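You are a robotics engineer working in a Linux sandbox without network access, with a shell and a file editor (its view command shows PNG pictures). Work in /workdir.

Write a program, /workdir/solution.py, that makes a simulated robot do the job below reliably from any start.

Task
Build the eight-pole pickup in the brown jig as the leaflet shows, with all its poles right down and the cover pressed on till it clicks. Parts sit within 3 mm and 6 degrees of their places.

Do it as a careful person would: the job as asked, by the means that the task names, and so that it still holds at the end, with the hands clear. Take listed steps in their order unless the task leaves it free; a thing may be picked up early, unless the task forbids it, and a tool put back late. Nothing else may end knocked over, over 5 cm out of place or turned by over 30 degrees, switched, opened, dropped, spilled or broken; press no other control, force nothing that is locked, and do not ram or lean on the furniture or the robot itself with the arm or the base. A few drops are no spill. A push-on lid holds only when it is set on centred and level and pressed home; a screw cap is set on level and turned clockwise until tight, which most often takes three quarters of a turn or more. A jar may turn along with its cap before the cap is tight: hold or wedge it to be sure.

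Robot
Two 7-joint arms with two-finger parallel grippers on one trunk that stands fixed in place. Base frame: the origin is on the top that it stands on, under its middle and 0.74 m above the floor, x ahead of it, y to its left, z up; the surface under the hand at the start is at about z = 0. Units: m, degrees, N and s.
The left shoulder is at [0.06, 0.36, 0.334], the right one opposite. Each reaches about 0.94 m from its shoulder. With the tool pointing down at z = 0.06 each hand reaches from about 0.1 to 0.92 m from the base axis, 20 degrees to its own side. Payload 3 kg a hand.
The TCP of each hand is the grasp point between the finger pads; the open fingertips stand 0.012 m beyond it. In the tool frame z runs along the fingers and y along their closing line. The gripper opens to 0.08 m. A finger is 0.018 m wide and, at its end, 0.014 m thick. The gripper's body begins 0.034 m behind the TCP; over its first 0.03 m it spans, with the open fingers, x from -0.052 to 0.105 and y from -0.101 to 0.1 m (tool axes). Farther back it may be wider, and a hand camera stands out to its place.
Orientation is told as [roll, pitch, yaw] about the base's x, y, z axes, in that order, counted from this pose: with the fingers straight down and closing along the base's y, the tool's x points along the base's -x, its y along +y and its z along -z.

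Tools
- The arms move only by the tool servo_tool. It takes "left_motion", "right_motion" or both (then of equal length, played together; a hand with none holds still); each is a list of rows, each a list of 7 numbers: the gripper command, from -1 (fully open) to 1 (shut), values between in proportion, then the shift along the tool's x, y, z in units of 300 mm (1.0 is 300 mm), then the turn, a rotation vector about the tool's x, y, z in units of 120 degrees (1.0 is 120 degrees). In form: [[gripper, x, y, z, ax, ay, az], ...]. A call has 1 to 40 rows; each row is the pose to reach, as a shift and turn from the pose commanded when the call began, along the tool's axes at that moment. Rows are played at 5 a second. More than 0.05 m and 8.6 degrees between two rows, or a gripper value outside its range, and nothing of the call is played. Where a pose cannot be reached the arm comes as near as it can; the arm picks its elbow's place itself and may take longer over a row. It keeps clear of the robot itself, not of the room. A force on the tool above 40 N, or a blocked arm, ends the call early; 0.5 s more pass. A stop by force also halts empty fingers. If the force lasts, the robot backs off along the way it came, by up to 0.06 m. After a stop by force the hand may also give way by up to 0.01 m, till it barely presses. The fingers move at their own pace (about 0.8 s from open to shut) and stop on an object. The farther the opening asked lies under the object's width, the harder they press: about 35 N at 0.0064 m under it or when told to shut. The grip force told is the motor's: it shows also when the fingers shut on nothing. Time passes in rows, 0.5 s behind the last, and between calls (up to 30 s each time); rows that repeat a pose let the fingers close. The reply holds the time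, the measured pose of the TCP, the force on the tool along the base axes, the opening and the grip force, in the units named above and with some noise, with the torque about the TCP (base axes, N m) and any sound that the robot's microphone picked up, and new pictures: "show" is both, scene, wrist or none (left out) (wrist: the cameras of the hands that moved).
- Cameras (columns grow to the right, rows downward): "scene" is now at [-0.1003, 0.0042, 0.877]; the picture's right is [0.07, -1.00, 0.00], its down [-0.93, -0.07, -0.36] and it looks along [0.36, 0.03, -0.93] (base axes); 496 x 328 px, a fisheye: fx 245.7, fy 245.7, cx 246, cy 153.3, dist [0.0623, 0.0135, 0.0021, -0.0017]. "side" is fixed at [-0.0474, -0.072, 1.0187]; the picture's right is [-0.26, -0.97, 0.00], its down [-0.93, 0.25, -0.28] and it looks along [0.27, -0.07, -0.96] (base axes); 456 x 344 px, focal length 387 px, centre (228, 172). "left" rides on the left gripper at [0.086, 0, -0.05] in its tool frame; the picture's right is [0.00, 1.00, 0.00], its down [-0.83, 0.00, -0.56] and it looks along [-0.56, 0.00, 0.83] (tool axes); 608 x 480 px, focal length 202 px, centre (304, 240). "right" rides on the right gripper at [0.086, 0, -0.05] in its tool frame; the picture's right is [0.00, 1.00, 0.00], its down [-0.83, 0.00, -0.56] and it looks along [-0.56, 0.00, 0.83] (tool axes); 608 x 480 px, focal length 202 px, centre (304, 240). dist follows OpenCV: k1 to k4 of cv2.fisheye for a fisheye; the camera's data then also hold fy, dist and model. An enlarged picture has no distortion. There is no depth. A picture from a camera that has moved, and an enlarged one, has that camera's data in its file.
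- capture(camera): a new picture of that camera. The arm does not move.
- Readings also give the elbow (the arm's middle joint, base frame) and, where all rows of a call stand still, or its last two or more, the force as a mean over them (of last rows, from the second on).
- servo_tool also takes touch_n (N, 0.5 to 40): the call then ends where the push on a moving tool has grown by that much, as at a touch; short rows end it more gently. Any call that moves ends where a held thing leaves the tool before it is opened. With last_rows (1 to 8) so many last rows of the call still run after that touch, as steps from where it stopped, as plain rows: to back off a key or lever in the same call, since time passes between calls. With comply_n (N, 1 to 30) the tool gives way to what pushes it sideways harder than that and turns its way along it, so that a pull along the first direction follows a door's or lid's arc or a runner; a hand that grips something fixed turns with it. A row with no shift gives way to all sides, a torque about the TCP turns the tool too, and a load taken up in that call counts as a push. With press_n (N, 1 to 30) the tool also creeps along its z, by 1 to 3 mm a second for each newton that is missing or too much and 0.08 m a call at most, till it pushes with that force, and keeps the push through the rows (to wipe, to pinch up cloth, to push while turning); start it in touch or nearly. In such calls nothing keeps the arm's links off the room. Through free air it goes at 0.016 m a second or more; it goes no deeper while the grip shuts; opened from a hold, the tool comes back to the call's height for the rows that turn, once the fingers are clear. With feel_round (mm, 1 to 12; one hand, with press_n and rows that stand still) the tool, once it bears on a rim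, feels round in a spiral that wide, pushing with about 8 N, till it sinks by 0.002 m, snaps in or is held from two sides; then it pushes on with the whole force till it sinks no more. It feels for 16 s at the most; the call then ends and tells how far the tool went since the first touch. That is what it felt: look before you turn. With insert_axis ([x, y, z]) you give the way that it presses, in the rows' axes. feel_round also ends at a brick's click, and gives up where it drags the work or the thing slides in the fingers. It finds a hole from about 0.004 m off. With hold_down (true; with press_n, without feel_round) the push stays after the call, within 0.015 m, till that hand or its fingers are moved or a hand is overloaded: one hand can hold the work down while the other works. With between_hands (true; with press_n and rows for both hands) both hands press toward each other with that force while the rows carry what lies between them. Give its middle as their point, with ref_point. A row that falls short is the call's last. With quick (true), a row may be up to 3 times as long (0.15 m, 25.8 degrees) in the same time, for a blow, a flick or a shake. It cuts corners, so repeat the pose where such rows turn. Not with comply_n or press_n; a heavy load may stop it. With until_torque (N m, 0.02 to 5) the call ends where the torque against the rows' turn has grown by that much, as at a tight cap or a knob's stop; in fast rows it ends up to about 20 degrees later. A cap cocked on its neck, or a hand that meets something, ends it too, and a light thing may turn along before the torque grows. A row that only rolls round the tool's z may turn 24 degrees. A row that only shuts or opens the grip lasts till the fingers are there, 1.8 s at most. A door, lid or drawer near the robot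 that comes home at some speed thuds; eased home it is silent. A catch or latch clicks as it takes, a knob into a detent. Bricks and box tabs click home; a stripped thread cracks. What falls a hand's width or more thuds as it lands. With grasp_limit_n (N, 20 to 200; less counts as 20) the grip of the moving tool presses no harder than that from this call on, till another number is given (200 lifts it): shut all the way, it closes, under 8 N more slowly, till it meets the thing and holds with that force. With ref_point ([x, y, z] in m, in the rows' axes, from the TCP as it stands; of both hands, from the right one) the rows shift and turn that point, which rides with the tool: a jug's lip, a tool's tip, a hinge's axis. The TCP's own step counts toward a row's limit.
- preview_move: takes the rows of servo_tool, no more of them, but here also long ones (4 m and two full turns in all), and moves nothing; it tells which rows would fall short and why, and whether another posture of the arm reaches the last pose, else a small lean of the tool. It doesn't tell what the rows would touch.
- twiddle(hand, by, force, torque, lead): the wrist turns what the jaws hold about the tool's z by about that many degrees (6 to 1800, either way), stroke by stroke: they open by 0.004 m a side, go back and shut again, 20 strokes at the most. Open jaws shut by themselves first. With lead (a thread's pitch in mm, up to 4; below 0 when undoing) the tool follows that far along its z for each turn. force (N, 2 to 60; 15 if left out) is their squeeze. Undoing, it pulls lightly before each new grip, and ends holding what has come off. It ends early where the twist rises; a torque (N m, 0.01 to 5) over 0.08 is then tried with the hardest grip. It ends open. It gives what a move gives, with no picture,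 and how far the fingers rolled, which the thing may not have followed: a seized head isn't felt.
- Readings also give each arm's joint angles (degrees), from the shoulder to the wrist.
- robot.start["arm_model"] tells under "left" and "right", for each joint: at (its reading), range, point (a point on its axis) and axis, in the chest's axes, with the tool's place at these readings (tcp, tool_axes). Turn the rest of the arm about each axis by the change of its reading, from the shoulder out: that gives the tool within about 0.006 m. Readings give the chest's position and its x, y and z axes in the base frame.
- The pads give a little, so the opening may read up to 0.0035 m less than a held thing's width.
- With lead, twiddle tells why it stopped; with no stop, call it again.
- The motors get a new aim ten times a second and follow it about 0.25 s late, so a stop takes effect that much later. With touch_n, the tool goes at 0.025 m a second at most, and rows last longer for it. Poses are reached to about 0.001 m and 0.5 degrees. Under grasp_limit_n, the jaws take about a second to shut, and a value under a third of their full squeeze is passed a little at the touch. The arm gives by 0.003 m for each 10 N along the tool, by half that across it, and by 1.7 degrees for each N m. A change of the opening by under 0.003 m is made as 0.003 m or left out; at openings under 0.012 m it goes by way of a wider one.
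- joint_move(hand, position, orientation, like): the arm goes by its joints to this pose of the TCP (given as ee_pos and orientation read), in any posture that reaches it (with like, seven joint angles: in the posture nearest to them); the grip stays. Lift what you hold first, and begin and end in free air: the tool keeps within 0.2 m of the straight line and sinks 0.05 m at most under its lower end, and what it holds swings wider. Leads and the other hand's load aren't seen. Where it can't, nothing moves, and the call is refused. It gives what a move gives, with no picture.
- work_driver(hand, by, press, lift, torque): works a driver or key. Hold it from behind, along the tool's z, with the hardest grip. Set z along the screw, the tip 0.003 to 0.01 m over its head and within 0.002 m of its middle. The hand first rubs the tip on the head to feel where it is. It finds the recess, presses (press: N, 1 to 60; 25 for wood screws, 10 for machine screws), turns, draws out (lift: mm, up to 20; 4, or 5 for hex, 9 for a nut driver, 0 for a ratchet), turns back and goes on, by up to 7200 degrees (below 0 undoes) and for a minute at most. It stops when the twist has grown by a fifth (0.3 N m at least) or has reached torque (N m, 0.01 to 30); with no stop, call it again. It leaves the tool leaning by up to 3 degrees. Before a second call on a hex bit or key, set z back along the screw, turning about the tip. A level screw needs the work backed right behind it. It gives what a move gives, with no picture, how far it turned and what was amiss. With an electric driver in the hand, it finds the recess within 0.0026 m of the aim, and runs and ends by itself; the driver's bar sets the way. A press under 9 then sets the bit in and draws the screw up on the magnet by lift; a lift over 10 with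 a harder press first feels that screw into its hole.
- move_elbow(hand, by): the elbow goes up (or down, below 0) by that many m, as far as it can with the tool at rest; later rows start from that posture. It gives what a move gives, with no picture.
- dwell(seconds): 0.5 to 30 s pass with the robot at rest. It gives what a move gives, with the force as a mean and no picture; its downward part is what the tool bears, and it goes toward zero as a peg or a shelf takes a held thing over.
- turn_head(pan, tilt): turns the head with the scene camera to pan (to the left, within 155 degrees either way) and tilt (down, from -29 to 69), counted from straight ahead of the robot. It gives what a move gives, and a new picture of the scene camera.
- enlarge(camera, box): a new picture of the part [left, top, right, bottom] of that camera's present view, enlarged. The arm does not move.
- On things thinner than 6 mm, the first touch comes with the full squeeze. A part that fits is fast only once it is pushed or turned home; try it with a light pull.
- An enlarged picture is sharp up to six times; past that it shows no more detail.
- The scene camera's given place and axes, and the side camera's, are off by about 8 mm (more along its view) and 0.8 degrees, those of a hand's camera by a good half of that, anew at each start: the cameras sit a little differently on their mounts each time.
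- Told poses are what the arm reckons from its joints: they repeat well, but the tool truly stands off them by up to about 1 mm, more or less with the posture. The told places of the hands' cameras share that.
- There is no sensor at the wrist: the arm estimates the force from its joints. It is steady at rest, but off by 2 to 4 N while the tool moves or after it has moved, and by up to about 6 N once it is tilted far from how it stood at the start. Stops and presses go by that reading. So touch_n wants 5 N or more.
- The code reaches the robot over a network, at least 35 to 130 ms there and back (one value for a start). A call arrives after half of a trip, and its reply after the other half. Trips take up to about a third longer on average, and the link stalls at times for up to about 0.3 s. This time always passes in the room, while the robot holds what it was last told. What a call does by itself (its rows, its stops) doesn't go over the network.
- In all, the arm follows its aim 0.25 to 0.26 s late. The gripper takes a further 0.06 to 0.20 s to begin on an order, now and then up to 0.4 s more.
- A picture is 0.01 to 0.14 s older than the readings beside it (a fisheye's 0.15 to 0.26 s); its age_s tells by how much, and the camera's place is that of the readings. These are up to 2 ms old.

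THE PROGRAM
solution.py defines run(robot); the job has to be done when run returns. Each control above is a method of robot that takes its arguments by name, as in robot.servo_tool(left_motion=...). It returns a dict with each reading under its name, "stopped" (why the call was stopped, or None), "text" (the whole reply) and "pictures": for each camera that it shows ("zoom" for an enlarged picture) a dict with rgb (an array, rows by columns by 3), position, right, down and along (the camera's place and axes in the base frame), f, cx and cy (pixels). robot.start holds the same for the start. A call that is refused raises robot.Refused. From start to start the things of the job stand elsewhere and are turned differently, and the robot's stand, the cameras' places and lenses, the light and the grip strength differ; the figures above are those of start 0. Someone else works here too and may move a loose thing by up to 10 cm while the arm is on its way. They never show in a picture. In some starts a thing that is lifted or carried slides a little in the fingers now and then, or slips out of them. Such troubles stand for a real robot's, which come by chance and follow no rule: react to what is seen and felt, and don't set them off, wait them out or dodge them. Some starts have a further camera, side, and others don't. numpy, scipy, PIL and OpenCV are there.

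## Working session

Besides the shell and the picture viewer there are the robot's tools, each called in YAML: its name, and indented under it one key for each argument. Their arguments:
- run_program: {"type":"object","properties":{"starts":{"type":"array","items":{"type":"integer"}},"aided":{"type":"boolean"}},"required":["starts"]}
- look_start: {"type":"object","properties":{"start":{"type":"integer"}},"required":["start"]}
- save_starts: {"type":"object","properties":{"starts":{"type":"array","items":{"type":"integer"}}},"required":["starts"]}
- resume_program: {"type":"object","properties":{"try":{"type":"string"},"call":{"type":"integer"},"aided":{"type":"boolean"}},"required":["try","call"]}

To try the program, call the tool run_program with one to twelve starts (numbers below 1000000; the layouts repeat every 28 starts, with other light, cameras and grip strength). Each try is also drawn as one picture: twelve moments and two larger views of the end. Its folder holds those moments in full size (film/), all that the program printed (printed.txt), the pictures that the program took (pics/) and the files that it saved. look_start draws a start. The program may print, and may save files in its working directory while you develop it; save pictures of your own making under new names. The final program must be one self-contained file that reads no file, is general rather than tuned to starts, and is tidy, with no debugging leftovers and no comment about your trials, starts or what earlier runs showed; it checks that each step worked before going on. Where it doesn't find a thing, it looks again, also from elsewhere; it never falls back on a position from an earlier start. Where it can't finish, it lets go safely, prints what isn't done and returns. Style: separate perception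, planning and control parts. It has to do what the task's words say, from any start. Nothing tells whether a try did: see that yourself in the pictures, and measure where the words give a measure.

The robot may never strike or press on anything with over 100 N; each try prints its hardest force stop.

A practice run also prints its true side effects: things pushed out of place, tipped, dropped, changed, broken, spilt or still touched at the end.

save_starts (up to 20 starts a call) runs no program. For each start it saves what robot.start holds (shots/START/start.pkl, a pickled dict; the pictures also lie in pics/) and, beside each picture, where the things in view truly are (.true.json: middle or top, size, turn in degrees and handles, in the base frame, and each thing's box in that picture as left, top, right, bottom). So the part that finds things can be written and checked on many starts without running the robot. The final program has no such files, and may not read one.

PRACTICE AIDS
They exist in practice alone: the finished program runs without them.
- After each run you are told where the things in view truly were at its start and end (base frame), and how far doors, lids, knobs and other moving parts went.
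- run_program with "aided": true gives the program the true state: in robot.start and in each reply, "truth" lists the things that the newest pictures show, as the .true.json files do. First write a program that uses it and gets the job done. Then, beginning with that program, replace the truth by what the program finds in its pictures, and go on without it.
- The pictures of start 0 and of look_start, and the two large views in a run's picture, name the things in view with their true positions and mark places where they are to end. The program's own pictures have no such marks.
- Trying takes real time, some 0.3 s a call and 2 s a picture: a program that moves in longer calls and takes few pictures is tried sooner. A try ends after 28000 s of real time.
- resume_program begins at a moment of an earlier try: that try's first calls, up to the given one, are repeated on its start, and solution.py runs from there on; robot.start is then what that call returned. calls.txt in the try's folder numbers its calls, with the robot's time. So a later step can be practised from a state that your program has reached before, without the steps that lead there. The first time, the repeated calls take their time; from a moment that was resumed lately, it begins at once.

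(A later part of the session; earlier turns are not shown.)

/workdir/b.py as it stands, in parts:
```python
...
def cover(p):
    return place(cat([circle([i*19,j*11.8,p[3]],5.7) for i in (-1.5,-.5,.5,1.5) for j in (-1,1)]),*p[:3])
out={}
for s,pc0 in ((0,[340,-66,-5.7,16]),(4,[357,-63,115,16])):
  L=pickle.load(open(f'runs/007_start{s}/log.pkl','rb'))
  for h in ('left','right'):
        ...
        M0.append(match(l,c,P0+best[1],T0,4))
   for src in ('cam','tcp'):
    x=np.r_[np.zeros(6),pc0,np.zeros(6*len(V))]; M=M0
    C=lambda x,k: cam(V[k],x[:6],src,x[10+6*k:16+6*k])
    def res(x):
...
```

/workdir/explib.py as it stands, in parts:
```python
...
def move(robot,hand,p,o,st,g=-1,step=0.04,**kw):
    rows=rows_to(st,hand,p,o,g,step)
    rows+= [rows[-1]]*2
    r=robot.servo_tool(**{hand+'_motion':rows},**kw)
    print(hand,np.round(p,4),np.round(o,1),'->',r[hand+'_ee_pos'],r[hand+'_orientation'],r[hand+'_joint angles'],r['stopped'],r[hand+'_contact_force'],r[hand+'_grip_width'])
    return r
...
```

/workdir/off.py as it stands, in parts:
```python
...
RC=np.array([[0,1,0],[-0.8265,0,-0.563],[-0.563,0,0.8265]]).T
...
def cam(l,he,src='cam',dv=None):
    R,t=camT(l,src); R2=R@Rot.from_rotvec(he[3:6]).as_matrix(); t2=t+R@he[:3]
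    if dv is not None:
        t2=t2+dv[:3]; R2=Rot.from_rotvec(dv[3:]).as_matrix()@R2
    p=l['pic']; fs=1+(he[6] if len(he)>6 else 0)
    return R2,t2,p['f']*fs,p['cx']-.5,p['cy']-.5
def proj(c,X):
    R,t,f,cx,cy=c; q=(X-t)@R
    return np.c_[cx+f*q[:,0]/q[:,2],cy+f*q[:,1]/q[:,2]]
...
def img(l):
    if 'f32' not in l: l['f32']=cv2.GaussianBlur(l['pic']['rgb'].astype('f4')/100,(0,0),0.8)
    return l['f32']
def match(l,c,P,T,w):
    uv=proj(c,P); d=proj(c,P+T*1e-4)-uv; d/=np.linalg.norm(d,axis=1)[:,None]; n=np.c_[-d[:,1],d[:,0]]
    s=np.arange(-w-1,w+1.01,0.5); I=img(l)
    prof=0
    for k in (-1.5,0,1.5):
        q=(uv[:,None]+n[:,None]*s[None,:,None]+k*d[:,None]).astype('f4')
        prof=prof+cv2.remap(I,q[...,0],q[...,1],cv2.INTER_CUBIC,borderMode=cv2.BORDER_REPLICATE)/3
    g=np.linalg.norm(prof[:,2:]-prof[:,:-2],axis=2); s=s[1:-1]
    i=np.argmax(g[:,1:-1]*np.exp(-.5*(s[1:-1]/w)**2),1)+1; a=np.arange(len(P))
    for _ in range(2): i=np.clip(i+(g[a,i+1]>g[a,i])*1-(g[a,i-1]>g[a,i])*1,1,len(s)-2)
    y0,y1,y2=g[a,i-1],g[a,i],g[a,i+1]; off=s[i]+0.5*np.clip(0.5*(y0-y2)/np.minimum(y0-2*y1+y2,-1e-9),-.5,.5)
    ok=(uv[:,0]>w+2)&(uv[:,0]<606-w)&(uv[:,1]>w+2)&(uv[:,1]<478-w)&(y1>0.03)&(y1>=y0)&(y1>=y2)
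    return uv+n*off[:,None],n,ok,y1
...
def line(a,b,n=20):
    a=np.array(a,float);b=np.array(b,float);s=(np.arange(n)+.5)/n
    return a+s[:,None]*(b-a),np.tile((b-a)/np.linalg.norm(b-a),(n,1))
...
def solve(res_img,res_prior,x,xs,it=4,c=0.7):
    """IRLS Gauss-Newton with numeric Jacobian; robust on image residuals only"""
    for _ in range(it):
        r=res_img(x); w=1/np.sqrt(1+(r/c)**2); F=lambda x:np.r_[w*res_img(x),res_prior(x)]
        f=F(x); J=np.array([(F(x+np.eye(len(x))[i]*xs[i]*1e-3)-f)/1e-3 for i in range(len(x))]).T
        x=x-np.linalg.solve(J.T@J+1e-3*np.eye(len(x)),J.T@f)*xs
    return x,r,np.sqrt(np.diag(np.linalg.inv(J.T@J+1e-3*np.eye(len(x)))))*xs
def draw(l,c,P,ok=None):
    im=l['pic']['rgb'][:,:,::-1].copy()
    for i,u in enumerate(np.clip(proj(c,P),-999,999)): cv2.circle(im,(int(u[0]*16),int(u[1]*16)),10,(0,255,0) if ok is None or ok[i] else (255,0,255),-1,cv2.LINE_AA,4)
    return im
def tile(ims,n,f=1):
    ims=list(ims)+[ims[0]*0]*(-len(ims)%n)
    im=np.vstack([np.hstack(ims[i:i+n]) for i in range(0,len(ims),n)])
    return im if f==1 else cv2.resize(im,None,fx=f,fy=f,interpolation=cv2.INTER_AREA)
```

```bash
cd /workdir; sed -e "s/circle(\[i\*19,j\*11.8,p\[3\]\],5.7)/circle([i*p[4],j*p[5],p[3]],p[6])/; s/-5.7,16\]/-5.7,16,19,11.8,5.7]/; s/115,16\]/115,16,19,11.8,5.7]/; s/x\[10+6\*k:16+6\*k\]/x[13+6*k:19+6*k]/; s/x\[6:10\]/x[6:13]/g; s/x\[10:\]/x[13:]/g; s/\[1\]\*4/[1]*7/; s/for src in ('cam','tcp')/for src in ('cam',)/; s/he.pkl/he_b.pkl/" b.py > b2.py; cat >> b2.py <<'E'
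ims=[draw(l,C(x,k),cover(x[6:13])[0]) for k,l in enumerate(V)]
cv2.imwrite('v/t.png',tile([cv2.resize(ims[k][140:340,180:430],None,fx=3,fy=3,interpolation=cv2.INTER_CUBIC) for k in (0,4)],2))
E
python3 b2.py
```

```text
0 left cam he [ 0.576  2.337 -3.09 ] [0.198 0.633 0.505] cover [339.983 -64.571  -5.642  16.143  19.006  11.8     5.662] 0.091 6.5 dv [0.088 0.039 0.061]
0 right cam he [-3.349  1.673  2.056] [ 0.103  0.189 -0.003] cover [338.585 -65.35   -5.697  15.744  18.989  11.785   5.599] 0.121 7.3 dv [0.071 0.063 0.074]
4 left cam he [-1.021 -0.111 -3.942] [0.497 0.076 0.085] cover [358.284 -62.841 114.849  15.87   19.017  11.82    5.528] 0.137 9.8 dv [0.069 0.096 0.074]
4 right cam he [-4.283 -5.175 -0.902] [-0.371  0.159  0.541] cover [357.073 -62.183 114.812  15.664  18.987  11.8     5.545] 0.123 4.4 dv [0.051 0.051 0.062]
```

View /workdir/v/t.png

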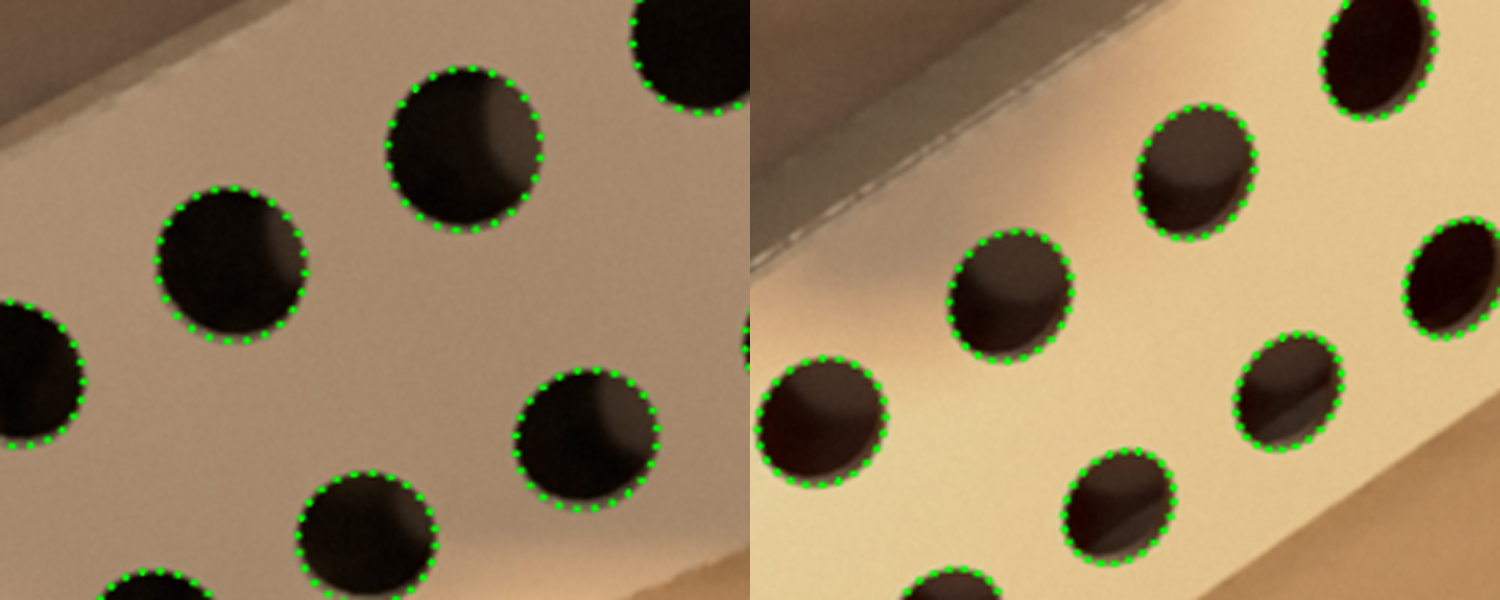

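```bash
cd /workdir; sed -i "s/l\['pic'\]\['rgb'\].astype('f4')\/100/(l['pic']['rgb'].astype('f4')\/160)**2.2/; s/(y1>0.03)/(y1>0.008)/" off.py; sed -i "s/for src in ('cam',)/for src in ('tcp',)/" b2.py; python3 b2.py; cat > c.py <<'E'
from off import *
L=pickle.load(open('runs/007_start0/log.pkl','rb'))
F=[l for l in L if l['tag']=='finger']
def big(l,x0,y0,x1,y1,k):
    im=cv2.resize(l['pic']['rgb'][y0:y1,x0:x1,::-1],None,fx=k,fy=k,interpolation=cv2.INTER_CUBIC)
    im=np.clip(255*(im/255.)**0.7,0,255).astype('u1')
    for x in range(x0,x1,20): cv2.line(im,(int((x-x0+.5)*k),0),(int((x-x0+.5)*k),8),(0,0,255)); cv2.putText(im,str(x),(int((x-x0)*k)-10,20),0,.4,(0,0,255))
    for y in range(y0,y1,20): cv2.line(im,(0,int((y-y0+.5)*k)),(8,int((y-y0+.5)*k)),(0,0,255)); cv2.putText(im,str(y),(10,int((y-y0)*k)+4),0,.4,(0,0,255))
    return im
cv2.imwrite('v/t.png',np.hstack([big(F[3],40,20,320,400,3),big(F[2],0,20,280,400,3)]))
E
python3 c.py
```

```text
0 left tcp he [ 0.738  2.369 -3.517] [0.169 0.568 0.575] cover [340.041 -65.821  -5.737  15.719  18.993  11.794   5.68 ] 0.059 8.2 dv [0.092 0.072 0.051]
0 right tcp he [-3.252  1.371  1.5  ] [0.012 0.13  0.05 ] cover [339.597 -65.855  -5.778  15.566  18.977  11.779   5.67 ] 0.074 7.9 dv [0.083 0.081 0.048]
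4 left tcp he [-0.66  -0.397 -4.131] [ 0.464 -0.017  0.094] cover [357.112 -63.402 114.804  15.204  18.998  11.8     5.661] 0.082 6.8 dv [0.074 0.069 0.056]
4 right tcp he [-4.415 -5.028 -1.349] [-0.343  0.232  0.44 ] cover [357.022 -63.238 114.937  15.402  18.99   11.799   5.668] 0.076 11.1 dv [0.049 0.129 0.053]
```

View /workdir/v/t.png

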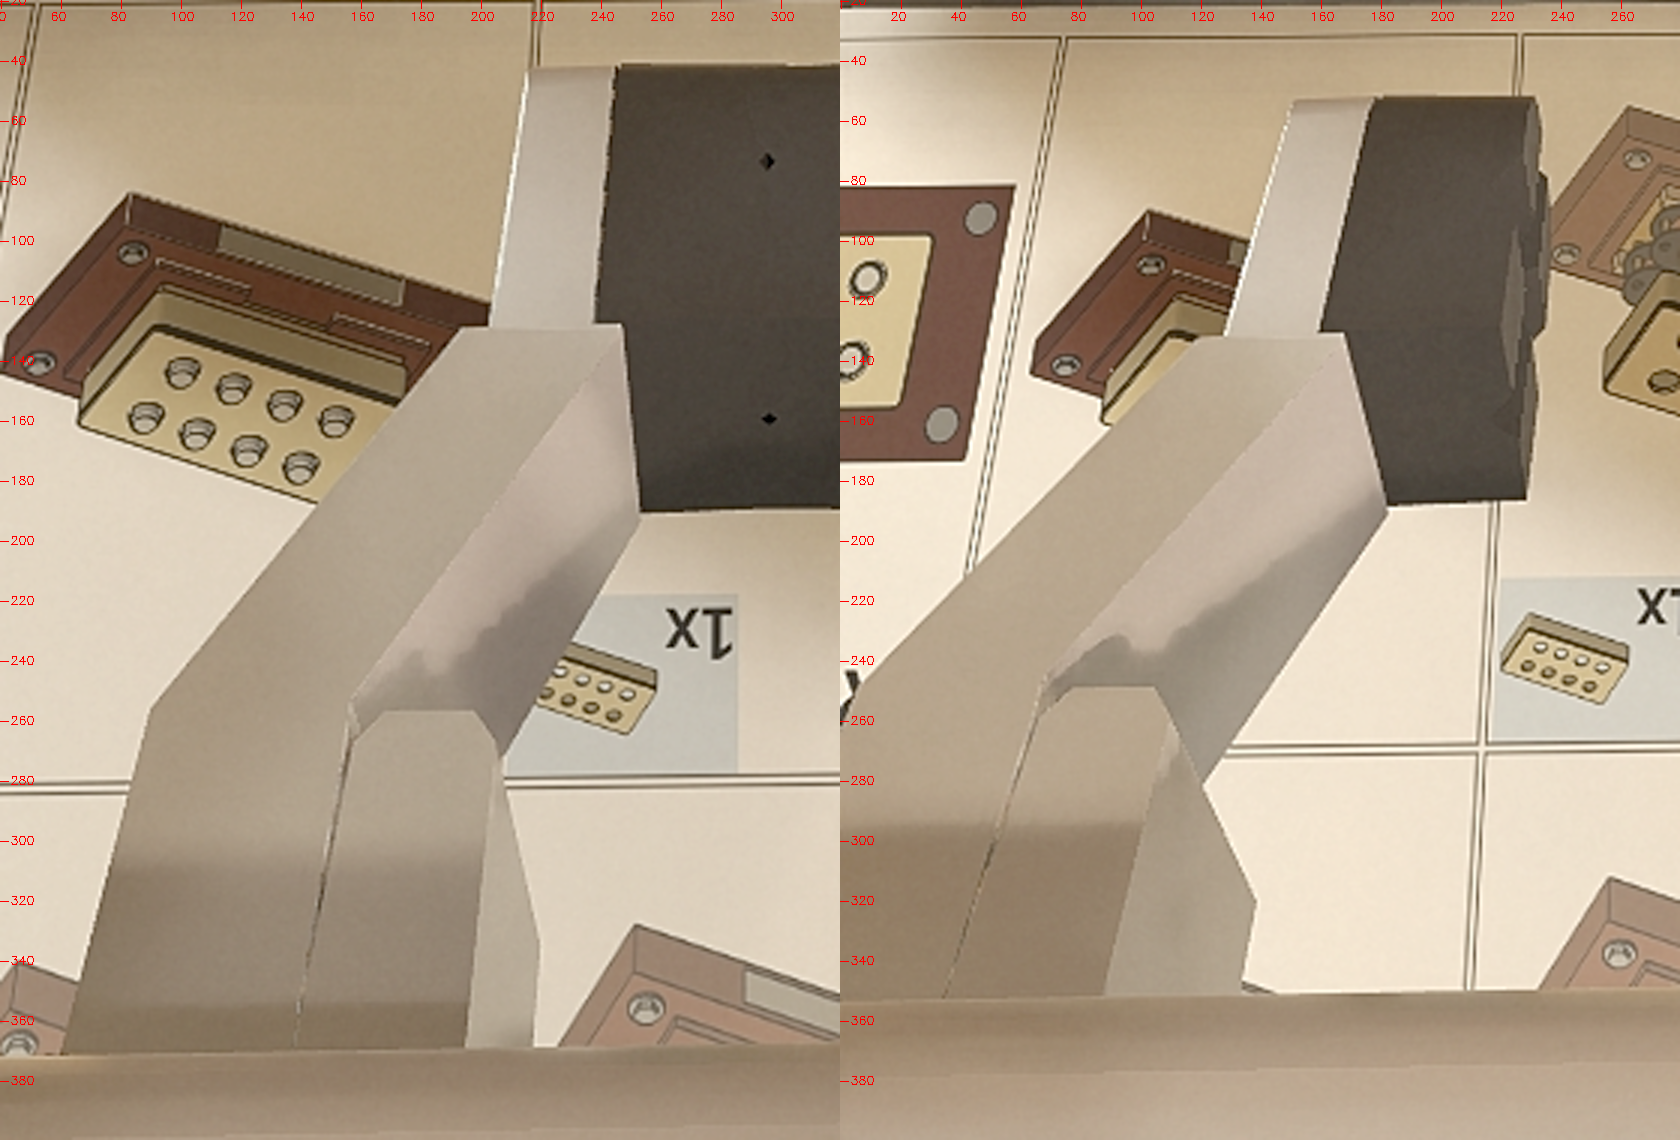

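```bash
cd /workdir; cat > c.py <<'E'
from off import *
HE=pickle.load(open('/tmp/he_b.pkl','rb'))
def tcam(l,he):
    R=RC@Rot.from_rotvec(he[3:6]).as_matrix(); t=np.array([0.086,0,-0.05])+RC@he[:3]; p=l['pic']
    return R,t,p['f'],p['cx']-.5,p['cy']-.5
L=pickle.load(open('runs/007_start0/log.pkl','rb'))
F=[l for l in L if l['tag']=='finger']
he=HE[0,'left','tcp']
pts=dict(A=((215.5,43),(150.5,53)),B=((244.5,42),(178,52)),C=((237.5,128),(160,130.5)),D=((203,128.5),(127.5,132)),E=((193,129),(117,132)),F=((247,127.7),(167.5,130.7)),G=((253,190.5),(181.5,188)),H=((89.7,256.5),(1,253)),J=((219.5,334),(138,320)),M=((198,256.5),(105,248.5)))
for k,(a,b) in pts.items():
    f=lambda X:np.r_[proj(tcam(F[3],he),X[None]/1e3)[0]-a,proj(tcam(F[2],he),(X+[0,-12,0])[None]/1e3)[0]-b]
    s=least_squares(f,[9,-10,0]); print(k,s.x,s.fun)
# hand outline
H=[l for l in L if l['tag']=='hand']
he=HE[0,'right','tcp']
for l,name,uvs in ((H[0],'side',[(822,740),(808,738),(824,760),(839,745),(826,727),(886,712),(891,722),(900,772),(944,772),(947,700),(895,700),(961,728),(961,763),(957,790),(947,795),(909,820),(926,820),(870,700),(870,650),(948,690),(948,650),(950,560),(906,785),(928,785)]),
                   (H[1],'front',[(1424,770),(1424,740),(1432,700),(1422,695),(1615,765),(1612,715),(1600,700),(1604,675),(1550,660),(1506,722),(1541,760),(1473,815),(1570,815),(1452,775),(1582,775),(1479,700),(1479,650),(1557,650)])):
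    c=cam(l,he,'tcp'); R,t,f,cx,cy=c; o=608 if name=='side' else 1216
    for u,v in uvs:
        uu,vv=607-(u-o),479-(v-480); d=R@[(uu-cx)/f,(vv-cy)/f,1]; X=t+d*(0.2-t[1])/d[1]
        print(name,(u,v),np.round((X-[0.42,0.2,0.33])*1e3)[[0,2]],end='; ')
E
python3 c.py
```

```text
A [ 14.979 -11.924   4.26 ] [-0.002 -0.134  0.002  0.147]
B [14.092 -7.665  5.116] [-0.002 -0.17   0.002  0.187]
C [14.731 -7.532 -9.471] [-0.004 -0.273  0.004  0.299]
D [ 15.48  -11.924 -10.013] [ 0.003  0.24  -0.004 -0.262]
E [ 16.572 -13.005 -10.714] [ 0.     0.002 -0.    -0.003]
F [ 15.734  -6.182 -10.109] [-0.001 -0.045  0.001  0.049]
G [  0.345  -6.181 -10.265] [-0.    -0.012  0.     0.013]
H [ 19.615 -20.932 -26.766] [ 0.035  2.08  -0.038 -2.277]
J [ -1.922  -9.49  -26.543] [ 0.006  0.341 -0.007 -0.374]
M [ 16.471 -10.384 -25.426] [-0.002 -0.118  0.002  0.129]
side (822, 740) [-95.  68.]; side (808, 738) [-110.   70.]; side (824, 760) [-93.  46.]; side (839, 745) [-76.  63.]; side (826, 727) [-91.  82.]; side (886, 712) [-26.  99.]; side (891, 722) [-20.  88.]; side (900, 772) [-10.  34.]; side (944, 772) [37. 34.]; side (947, 700) [ 41. 112.]; side (895, 700) [-16. 112.]; side (961, 728) [56. 81.]; side (961, 763) [56. 43.]; side (957, 790) [51. 14.]; side (947, 795) [41.  9.]; side (909, 820) [ -1. -18.]; side (926, 820) [ 18. -18.]; side (870, 700) [-43. 112.]; side (870, 650) [-43. 166.]; side (948, 690) [ 42. 122.]; side (948, 650) [ 42. 166.]; side (950, 560) [ 44. 264.]; side (906, 785) [-4. 19.]; side (928, 785) [20. 19.]; front (1424, 770) [-101.   35.]; front (1424, 740) [-101.   68.]; front (1432, 700) [-92. 111.]; front (1422, 695) [-103.  117.]; front (1615, 765) [106.  41.]; front (1612, 715) [103.  95.]; front (1600, 700) [ 90. 111.]; front (1604, 675) [ 94. 139.]; front (1550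, 660) [ 36. 155.]; front (1506, 722) [-12.  88.]; front (1541, 760) [26. 46.]; front (1473, 815) [-48. -13.]; front (1570, 815) [ 57. -13.]; front (1452, 775) [-71.  30.]; front (1582, 775) [70. 30.]; front (1479, 700) [-41. 111.]; front (1479, 650) [-41. 166.]; front (1557, 650) [ 43. 166.]; 
```

```bash
cd /workdir; cat > c2.py <<'E'
exec(open('c.py').read().split('pts=dict')[0])
# initial 3D points: ray of the 24 mm picture cut with a guessed x
init=dict(A=((150.5,53),8.7),B=((178,52),8.7),C=((160,130.5),8.7),D=((127.5,132),8.7),E=((117,132),10.5),F=((167.5,130.7),10.5),G=((181.5,188),-8.7),H=((1,253),10.5),J=((138,320),-10),K=((121,279),-10),P=((228,52),8.7),Q=((226,186),-8.7))
c=tcam(F[2],he); R,t,f,cx,cy=c; X={}
for k,(uv,x) in init.items():
    d=R@[(uv[0]-cx)/f,(uv[1]-cy)/f,1]; p=(t+d*(x/1e3-t[0])/d[0])*1e3; p[1]=-p[1]-12; X[k]=p; print(k,p)
X['I']=X['H']+[0,0,-12]
d=R@[0,(352-cy)/f,1]; body=(t+d*(0.017-t[0])/d[0])*1e3; print('body',body)
# parametrisation: lines with two free ends
lines=['BC','AD','PB','FG','QG','EH','GK','HI','DE']
def model(x,w):
    es=[]
    for s in (-1,1):
        for i in range(len(lines)):
            a,b=x[6*i:6*i+3],x[6*i+3:6*i+6]; m=np.array([1,s,1]); o=np.array([0,w/2,0])
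            es.append(line((a*.92+b*.08+o)*m,(b*.92+a*.08+o)*m,12))
    es.append(line([x[-2],-60,x[-1]],[x[-2],60,x[-1]],30))
    P,T=cat(es); return P/1e3,T
lines=lines[:-1]
x0=np.r_[np.concatenate([np.r_[X[a],X[b]] for a,b in lines]),body[[0,2]]]; n=len(x0)
V=[];keys=[]
for s in (0,4):
    for l in pickle.load(open(f'runs/007_start{s}/log.pkl','rb')):
        if l['tag']=='finger' and l['st'][l['hand']+'_grip_width']>0.01:
            k=(s,l['hand'],'tcp')
            if k not in keys: keys.append(k)
            l['k']=keys.index(k); l['w']=l['st'][l['hand']+'_grip_width']*1e3; V.append(l)
x=np.r_[x0,np.zeros(24),np.zeros(len(V))]
C=lambda x,l: tcam(l,HE[keys[l['k']]]+x[n+6*l['k']:n+6+6*l['k']])
W=lambda x,i: V[i]['w']+x[n+24+i]
def res(x): return np.concatenate([(((proj(C(x,l),model(x[:n],W(x,i))[0])-m)*nn).sum(1))[ok] for i,(l,(m,nn,ok,g)) in enumerate(zip(V,M))])
pri=lambda x:np.r_[(x[:n]-x0)/2,(x[n:n+24].reshape(-1,6)/([4e-4]*3+[1.2e-3]*3)).ravel(),x[n+24:]/0.05]
for w,cc in ((6,3),(4,2),(3,1),(2,.5),(2,.3)):
    M=[match(l,C(x,l),*model(x[:n],W(x,i)),w) for i,l in enumerate(V)]
    x,r,sd=solve(res,pri,x,np.r_[[1]*n,[1e-3]*24,[1]*len(V)],it=2,c=cc)
    print(np.median(abs(r)),len(r))
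for i,l in enumerate(lines): print(l,x[6*i:6*i+6])
print(x[n-2:n]); d=x[n:n+24].reshape(-1,6); print(np.c_[d[:,:3]*1e3,np.degrees(d[:,3:])]); print(x[n+24:],[l['w'] for l in V])
cv2.imwrite('v/t.png',tile([draw(V[i],C(x,V[i]),model(x[:n],W(x,i))[0],M[i][2]) for i in (0,1,2,9,10,11)],3))
E
time python3 c2.py
```

```text
A [ 8.7   14.111  9.463]
B [8.7   9.202 9.607]
C [ 8.7    9.258 -5.632]
D [ 8.7   14.282 -5.807]
E [10.5   15.256 -6.909]
F [10.5    7.592 -6.815]
G [-8.7    8.179 -5.62 ]
H [ 10.5    25.43  -23.255]
J [-10.     11.52  -24.044]
K [-10.     15.438 -18.767]
P [8.7   0.191 9.462]
Q [-8.7    0.433 -5.393]
body [ 17.      0.81  -35.457]
0.21332686074667495 2068
0.2171747819611442 2098
0.20057787569433516 2098
0.20178677590031646 2093
0.20694635398400196 2088
BC [ 8.816  9.395  9.622  9.069  9.323 -5.61 ]
AD [ 8.592 14.329  9.474  8.879 14.329 -5.791]
PB [ 7.402  0.265 10.762  7.725  9.258 10.721]
FG [10.512  7.982 -5.844 -8.699  7.973 -5.866]
QG [-8.943  0.454 -5.173 -8.7    8.189 -5.503]
EH [  8.934  16.132  -6.556  10.419  25.642 -23.155]
GK [ -8.899   7.922  -5.75   -9.999  15.431 -18.773]
HI [ 10.517  25.102 -23.26   10.448  25.189 -35.258]
[ 27.058 -37.691]
[[-0.044 -0.182  0.183 -0.04   0.001 -0.018]
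 [ 0.011 -0.002  0.024 -0.065  0.009  0.021]
 [-0.047  0.416 -0.041  0.147  0.004 -0.02 ]
 [ 0.084  0.01  -0.079 -0.046 -0.005  0.055]]
[-0.033  0.035  0.003 -0.036  0.031 -0.004  0.014  0.054 -0.027 -0.024  0.042 -0.053] [80.0, 51.8, 24.0, 80.0, 51.8, 24.0, 79.9, 51.8, 24.1, 79.9, 51.8, 24.1]
real	0m8.298s
user	0m9.233s
sys	0m0.153s
```

View /workdir/v/t.png

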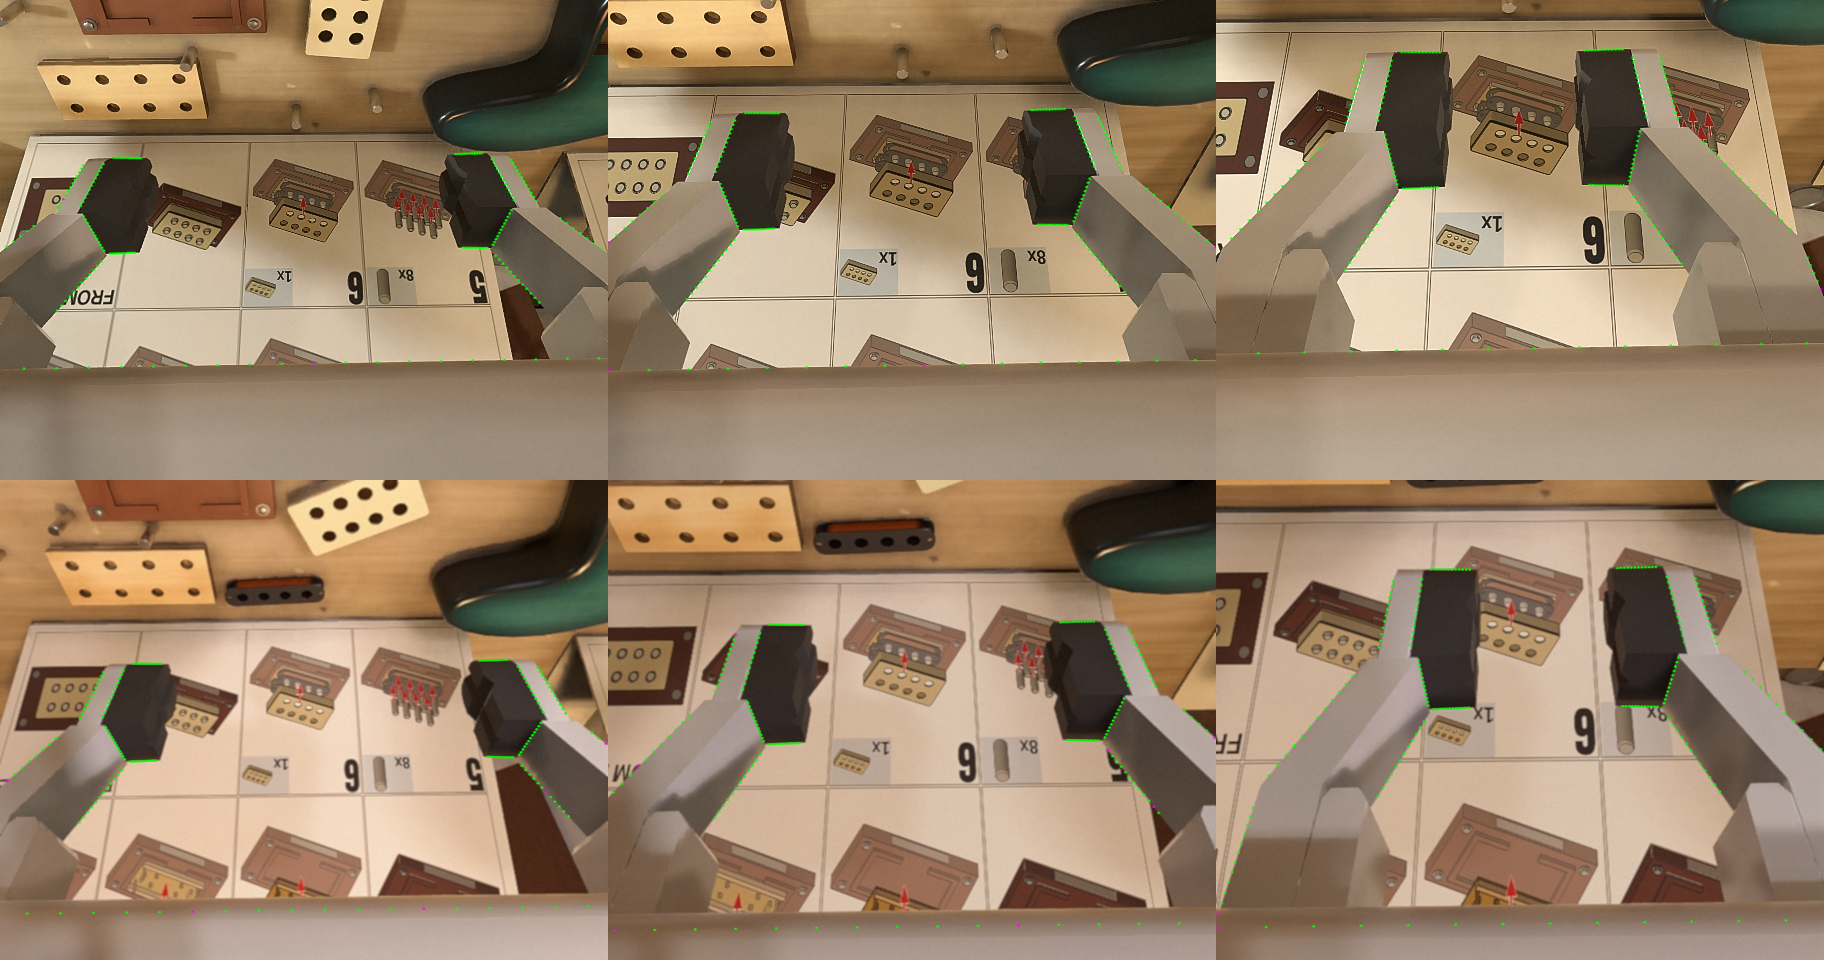

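```bash
cd /workdir; python3 - <<'E'
s=open('c2.py').read()
s=s.replace("o=np.array([0,w/2,0])","o=np.array([s*x[-4],w/2,s*x[-3]])")
s=s.replace("body[[0,2]]]","0,0,body[[0,2]]]")
s=s.replace("for w,cc in ((6,3),","for w,cc in ((9,6),(6,3),")
s=s.replace("(x[:n]-x0)/2","(x[:n]-x0)/1")
s=s.replace("print(x[n-2:n])","print(x[n-4:n])")
s+='''
for j,nm in enumerate(lines*2+['body']):
    rr=[]
    for i,(l,(m,nn,ok,g)) in enumerate(zip(V,M)):
        e=((proj(C(x,l),model(x[:n],W(x,i))[0])-m)*nn).sum(1); sl=slice(12*j,12*j+(12 if nm!='body' else 30)); rr.append(np.median(e[sl][ok[sl]]) if ok[sl].any() else np.nan)
    print(nm,np.round(rr,1))
'''
open('c2.py','w').write(s)
E
python3 c2.py
```

```text
A [ 8.7   14.111  9.463]
B [8.7   9.202 9.607]
C [ 8.7    9.258 -5.632]
D [ 8.7   14.282 -5.807]
E [10.5   15.256 -6.909]
F [10.5    7.592 -6.815]
G [-8.7    8.179 -5.62 ]
H [ 10.5    25.43  -23.255]
J [-10.     11.52  -24.044]
K [-10.     15.438 -18.767]
P [8.7   0.191 9.462]
Q [-8.7    0.433 -5.393]
body [ 17.      0.81  -35.457]
0.26086955374772297 2094
0.22662559219856981 2104
0.20468840403270036 2104
0.19680501262333727 2114
0.18727407357604345 2110
0.19545054095546807 2112
BC [ 8.842  9.399  9.613  9.103  9.332 -5.621]
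AD [ 8.691 14.299  9.465  8.867 14.352 -5.803]
PB [ 8.131  0.191 10.168  8.17   9.202 10.334]
FG [10.511  7.952 -5.968 -8.69   7.973 -5.947]
QG [-8.843  0.441 -5.276 -8.709  8.183 -5.555]
EH [  9.304  15.847  -6.637  10.362  25.653 -23.133]
GK [ -8.785   7.871  -5.789  -9.921  15.384 -18.805]
HI [ 10.471  25.144 -23.256  10.436  25.211 -35.256]
[  0.05   -0.023  19.286 -35.595]
[[-0.038 -0.173  0.089 -0.035  0.004 -0.027]
 [ 0.048  0.241 -0.312  0.105 -0.005  0.024]
 [-0.04   0.242  0.018  0.032  0.007 -0.028]
 [ 0.064 -0.068 -0.057 -0.11   0.014  0.04 ]]
[-0.035  0.035  0.009 -0.013  0.05   0.008 -0.003  0.051 -0.033 -0.037  0.027 -0.06 ] [80.0, 51.8, 24.0, 80.0, 51.8, 24.0, 79.9, 51.8, 24.1, 79.9, 51.8, 24.1]
BC [ 0.1 -0.4 -0.1  0.2 -0.2  0.1 -0.1 -0.4 -0.1  0.7  0.2  0.5]
AD [ 0.3 -0.5 -0.   0.   0.1  0.8  0.2  0.1  0.1  0.3 -0.   0.6]
PB [ 0.1 -0.1 -0.1  0.3  0.2  0.3 -0.1 -0.3 -0.2  0.2  0.  -0.2]
FG [ 0.3 -0.   0.1 -0.1 -0.5 -0.2 -0.1 -0.3  0.1  0.3 -0.1  0.1]
QG [-0.  -0.1 -0.1  0.   0.   0.1  0.1  0.1  0.1 -0.  -0.1 -0.1]
EH [ 0.2 -0.1  0.2  0.1 -0.3 -0.1  0.5  0.   0.2  0.2 -0.5 -0.4]
GK [ 0.1 -0.2 -0.  -0.  -0.3  0.   0.  -0.2  0.1  0.1 -0.2  0.2]
HI [ nan  nan  nan  nan  nan -0.1  nan  nan  0.1  nan  nan  0. ]
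BC [-0.8 -0.4 -0.4 -0.1  0.5  0.4 -0.   0.4  0.1 -0.   0.3 -0.1]
AD [ 0.   0.5  0.1 -0.   0.2 -0.2  0.1  0.5  0.1 -0.1  0.  -0.4]
PB [-0.3 -0.4 -0.5  0.   0.2  0.3 -0.3 -0.3 -0.4  0.5  0.7  0.5]
FG [-0.2  0.   0.1  0.1  0.3  0.1 -0.1  0.2 -0.2 -0.5 -0.  -0.5]
QG [ 0.   0.   0.1 -0.2 -0.1 -0.1  0.2  0.1 -0.   0.   0.1 -0.1]
EH [-0.1  0.3  0.2  0.5 -0.2 -0.  -0.2  0.1 -0.2 -0.1  0.1 -0.6]
GK [-0.2  0.3  0.  -0.4  0.2 -0.  -0.4 -0.1 -0.1 -0.2  0.2 -0.1]
HI [nan nan 0.1 nan nan nan nan nan nan nan nan nan]
body [-0.2 -0.3  0.1  1.1  1.5  1.1  0.4  0.2  0.3 -1.7 -1.6 -1.7]
```

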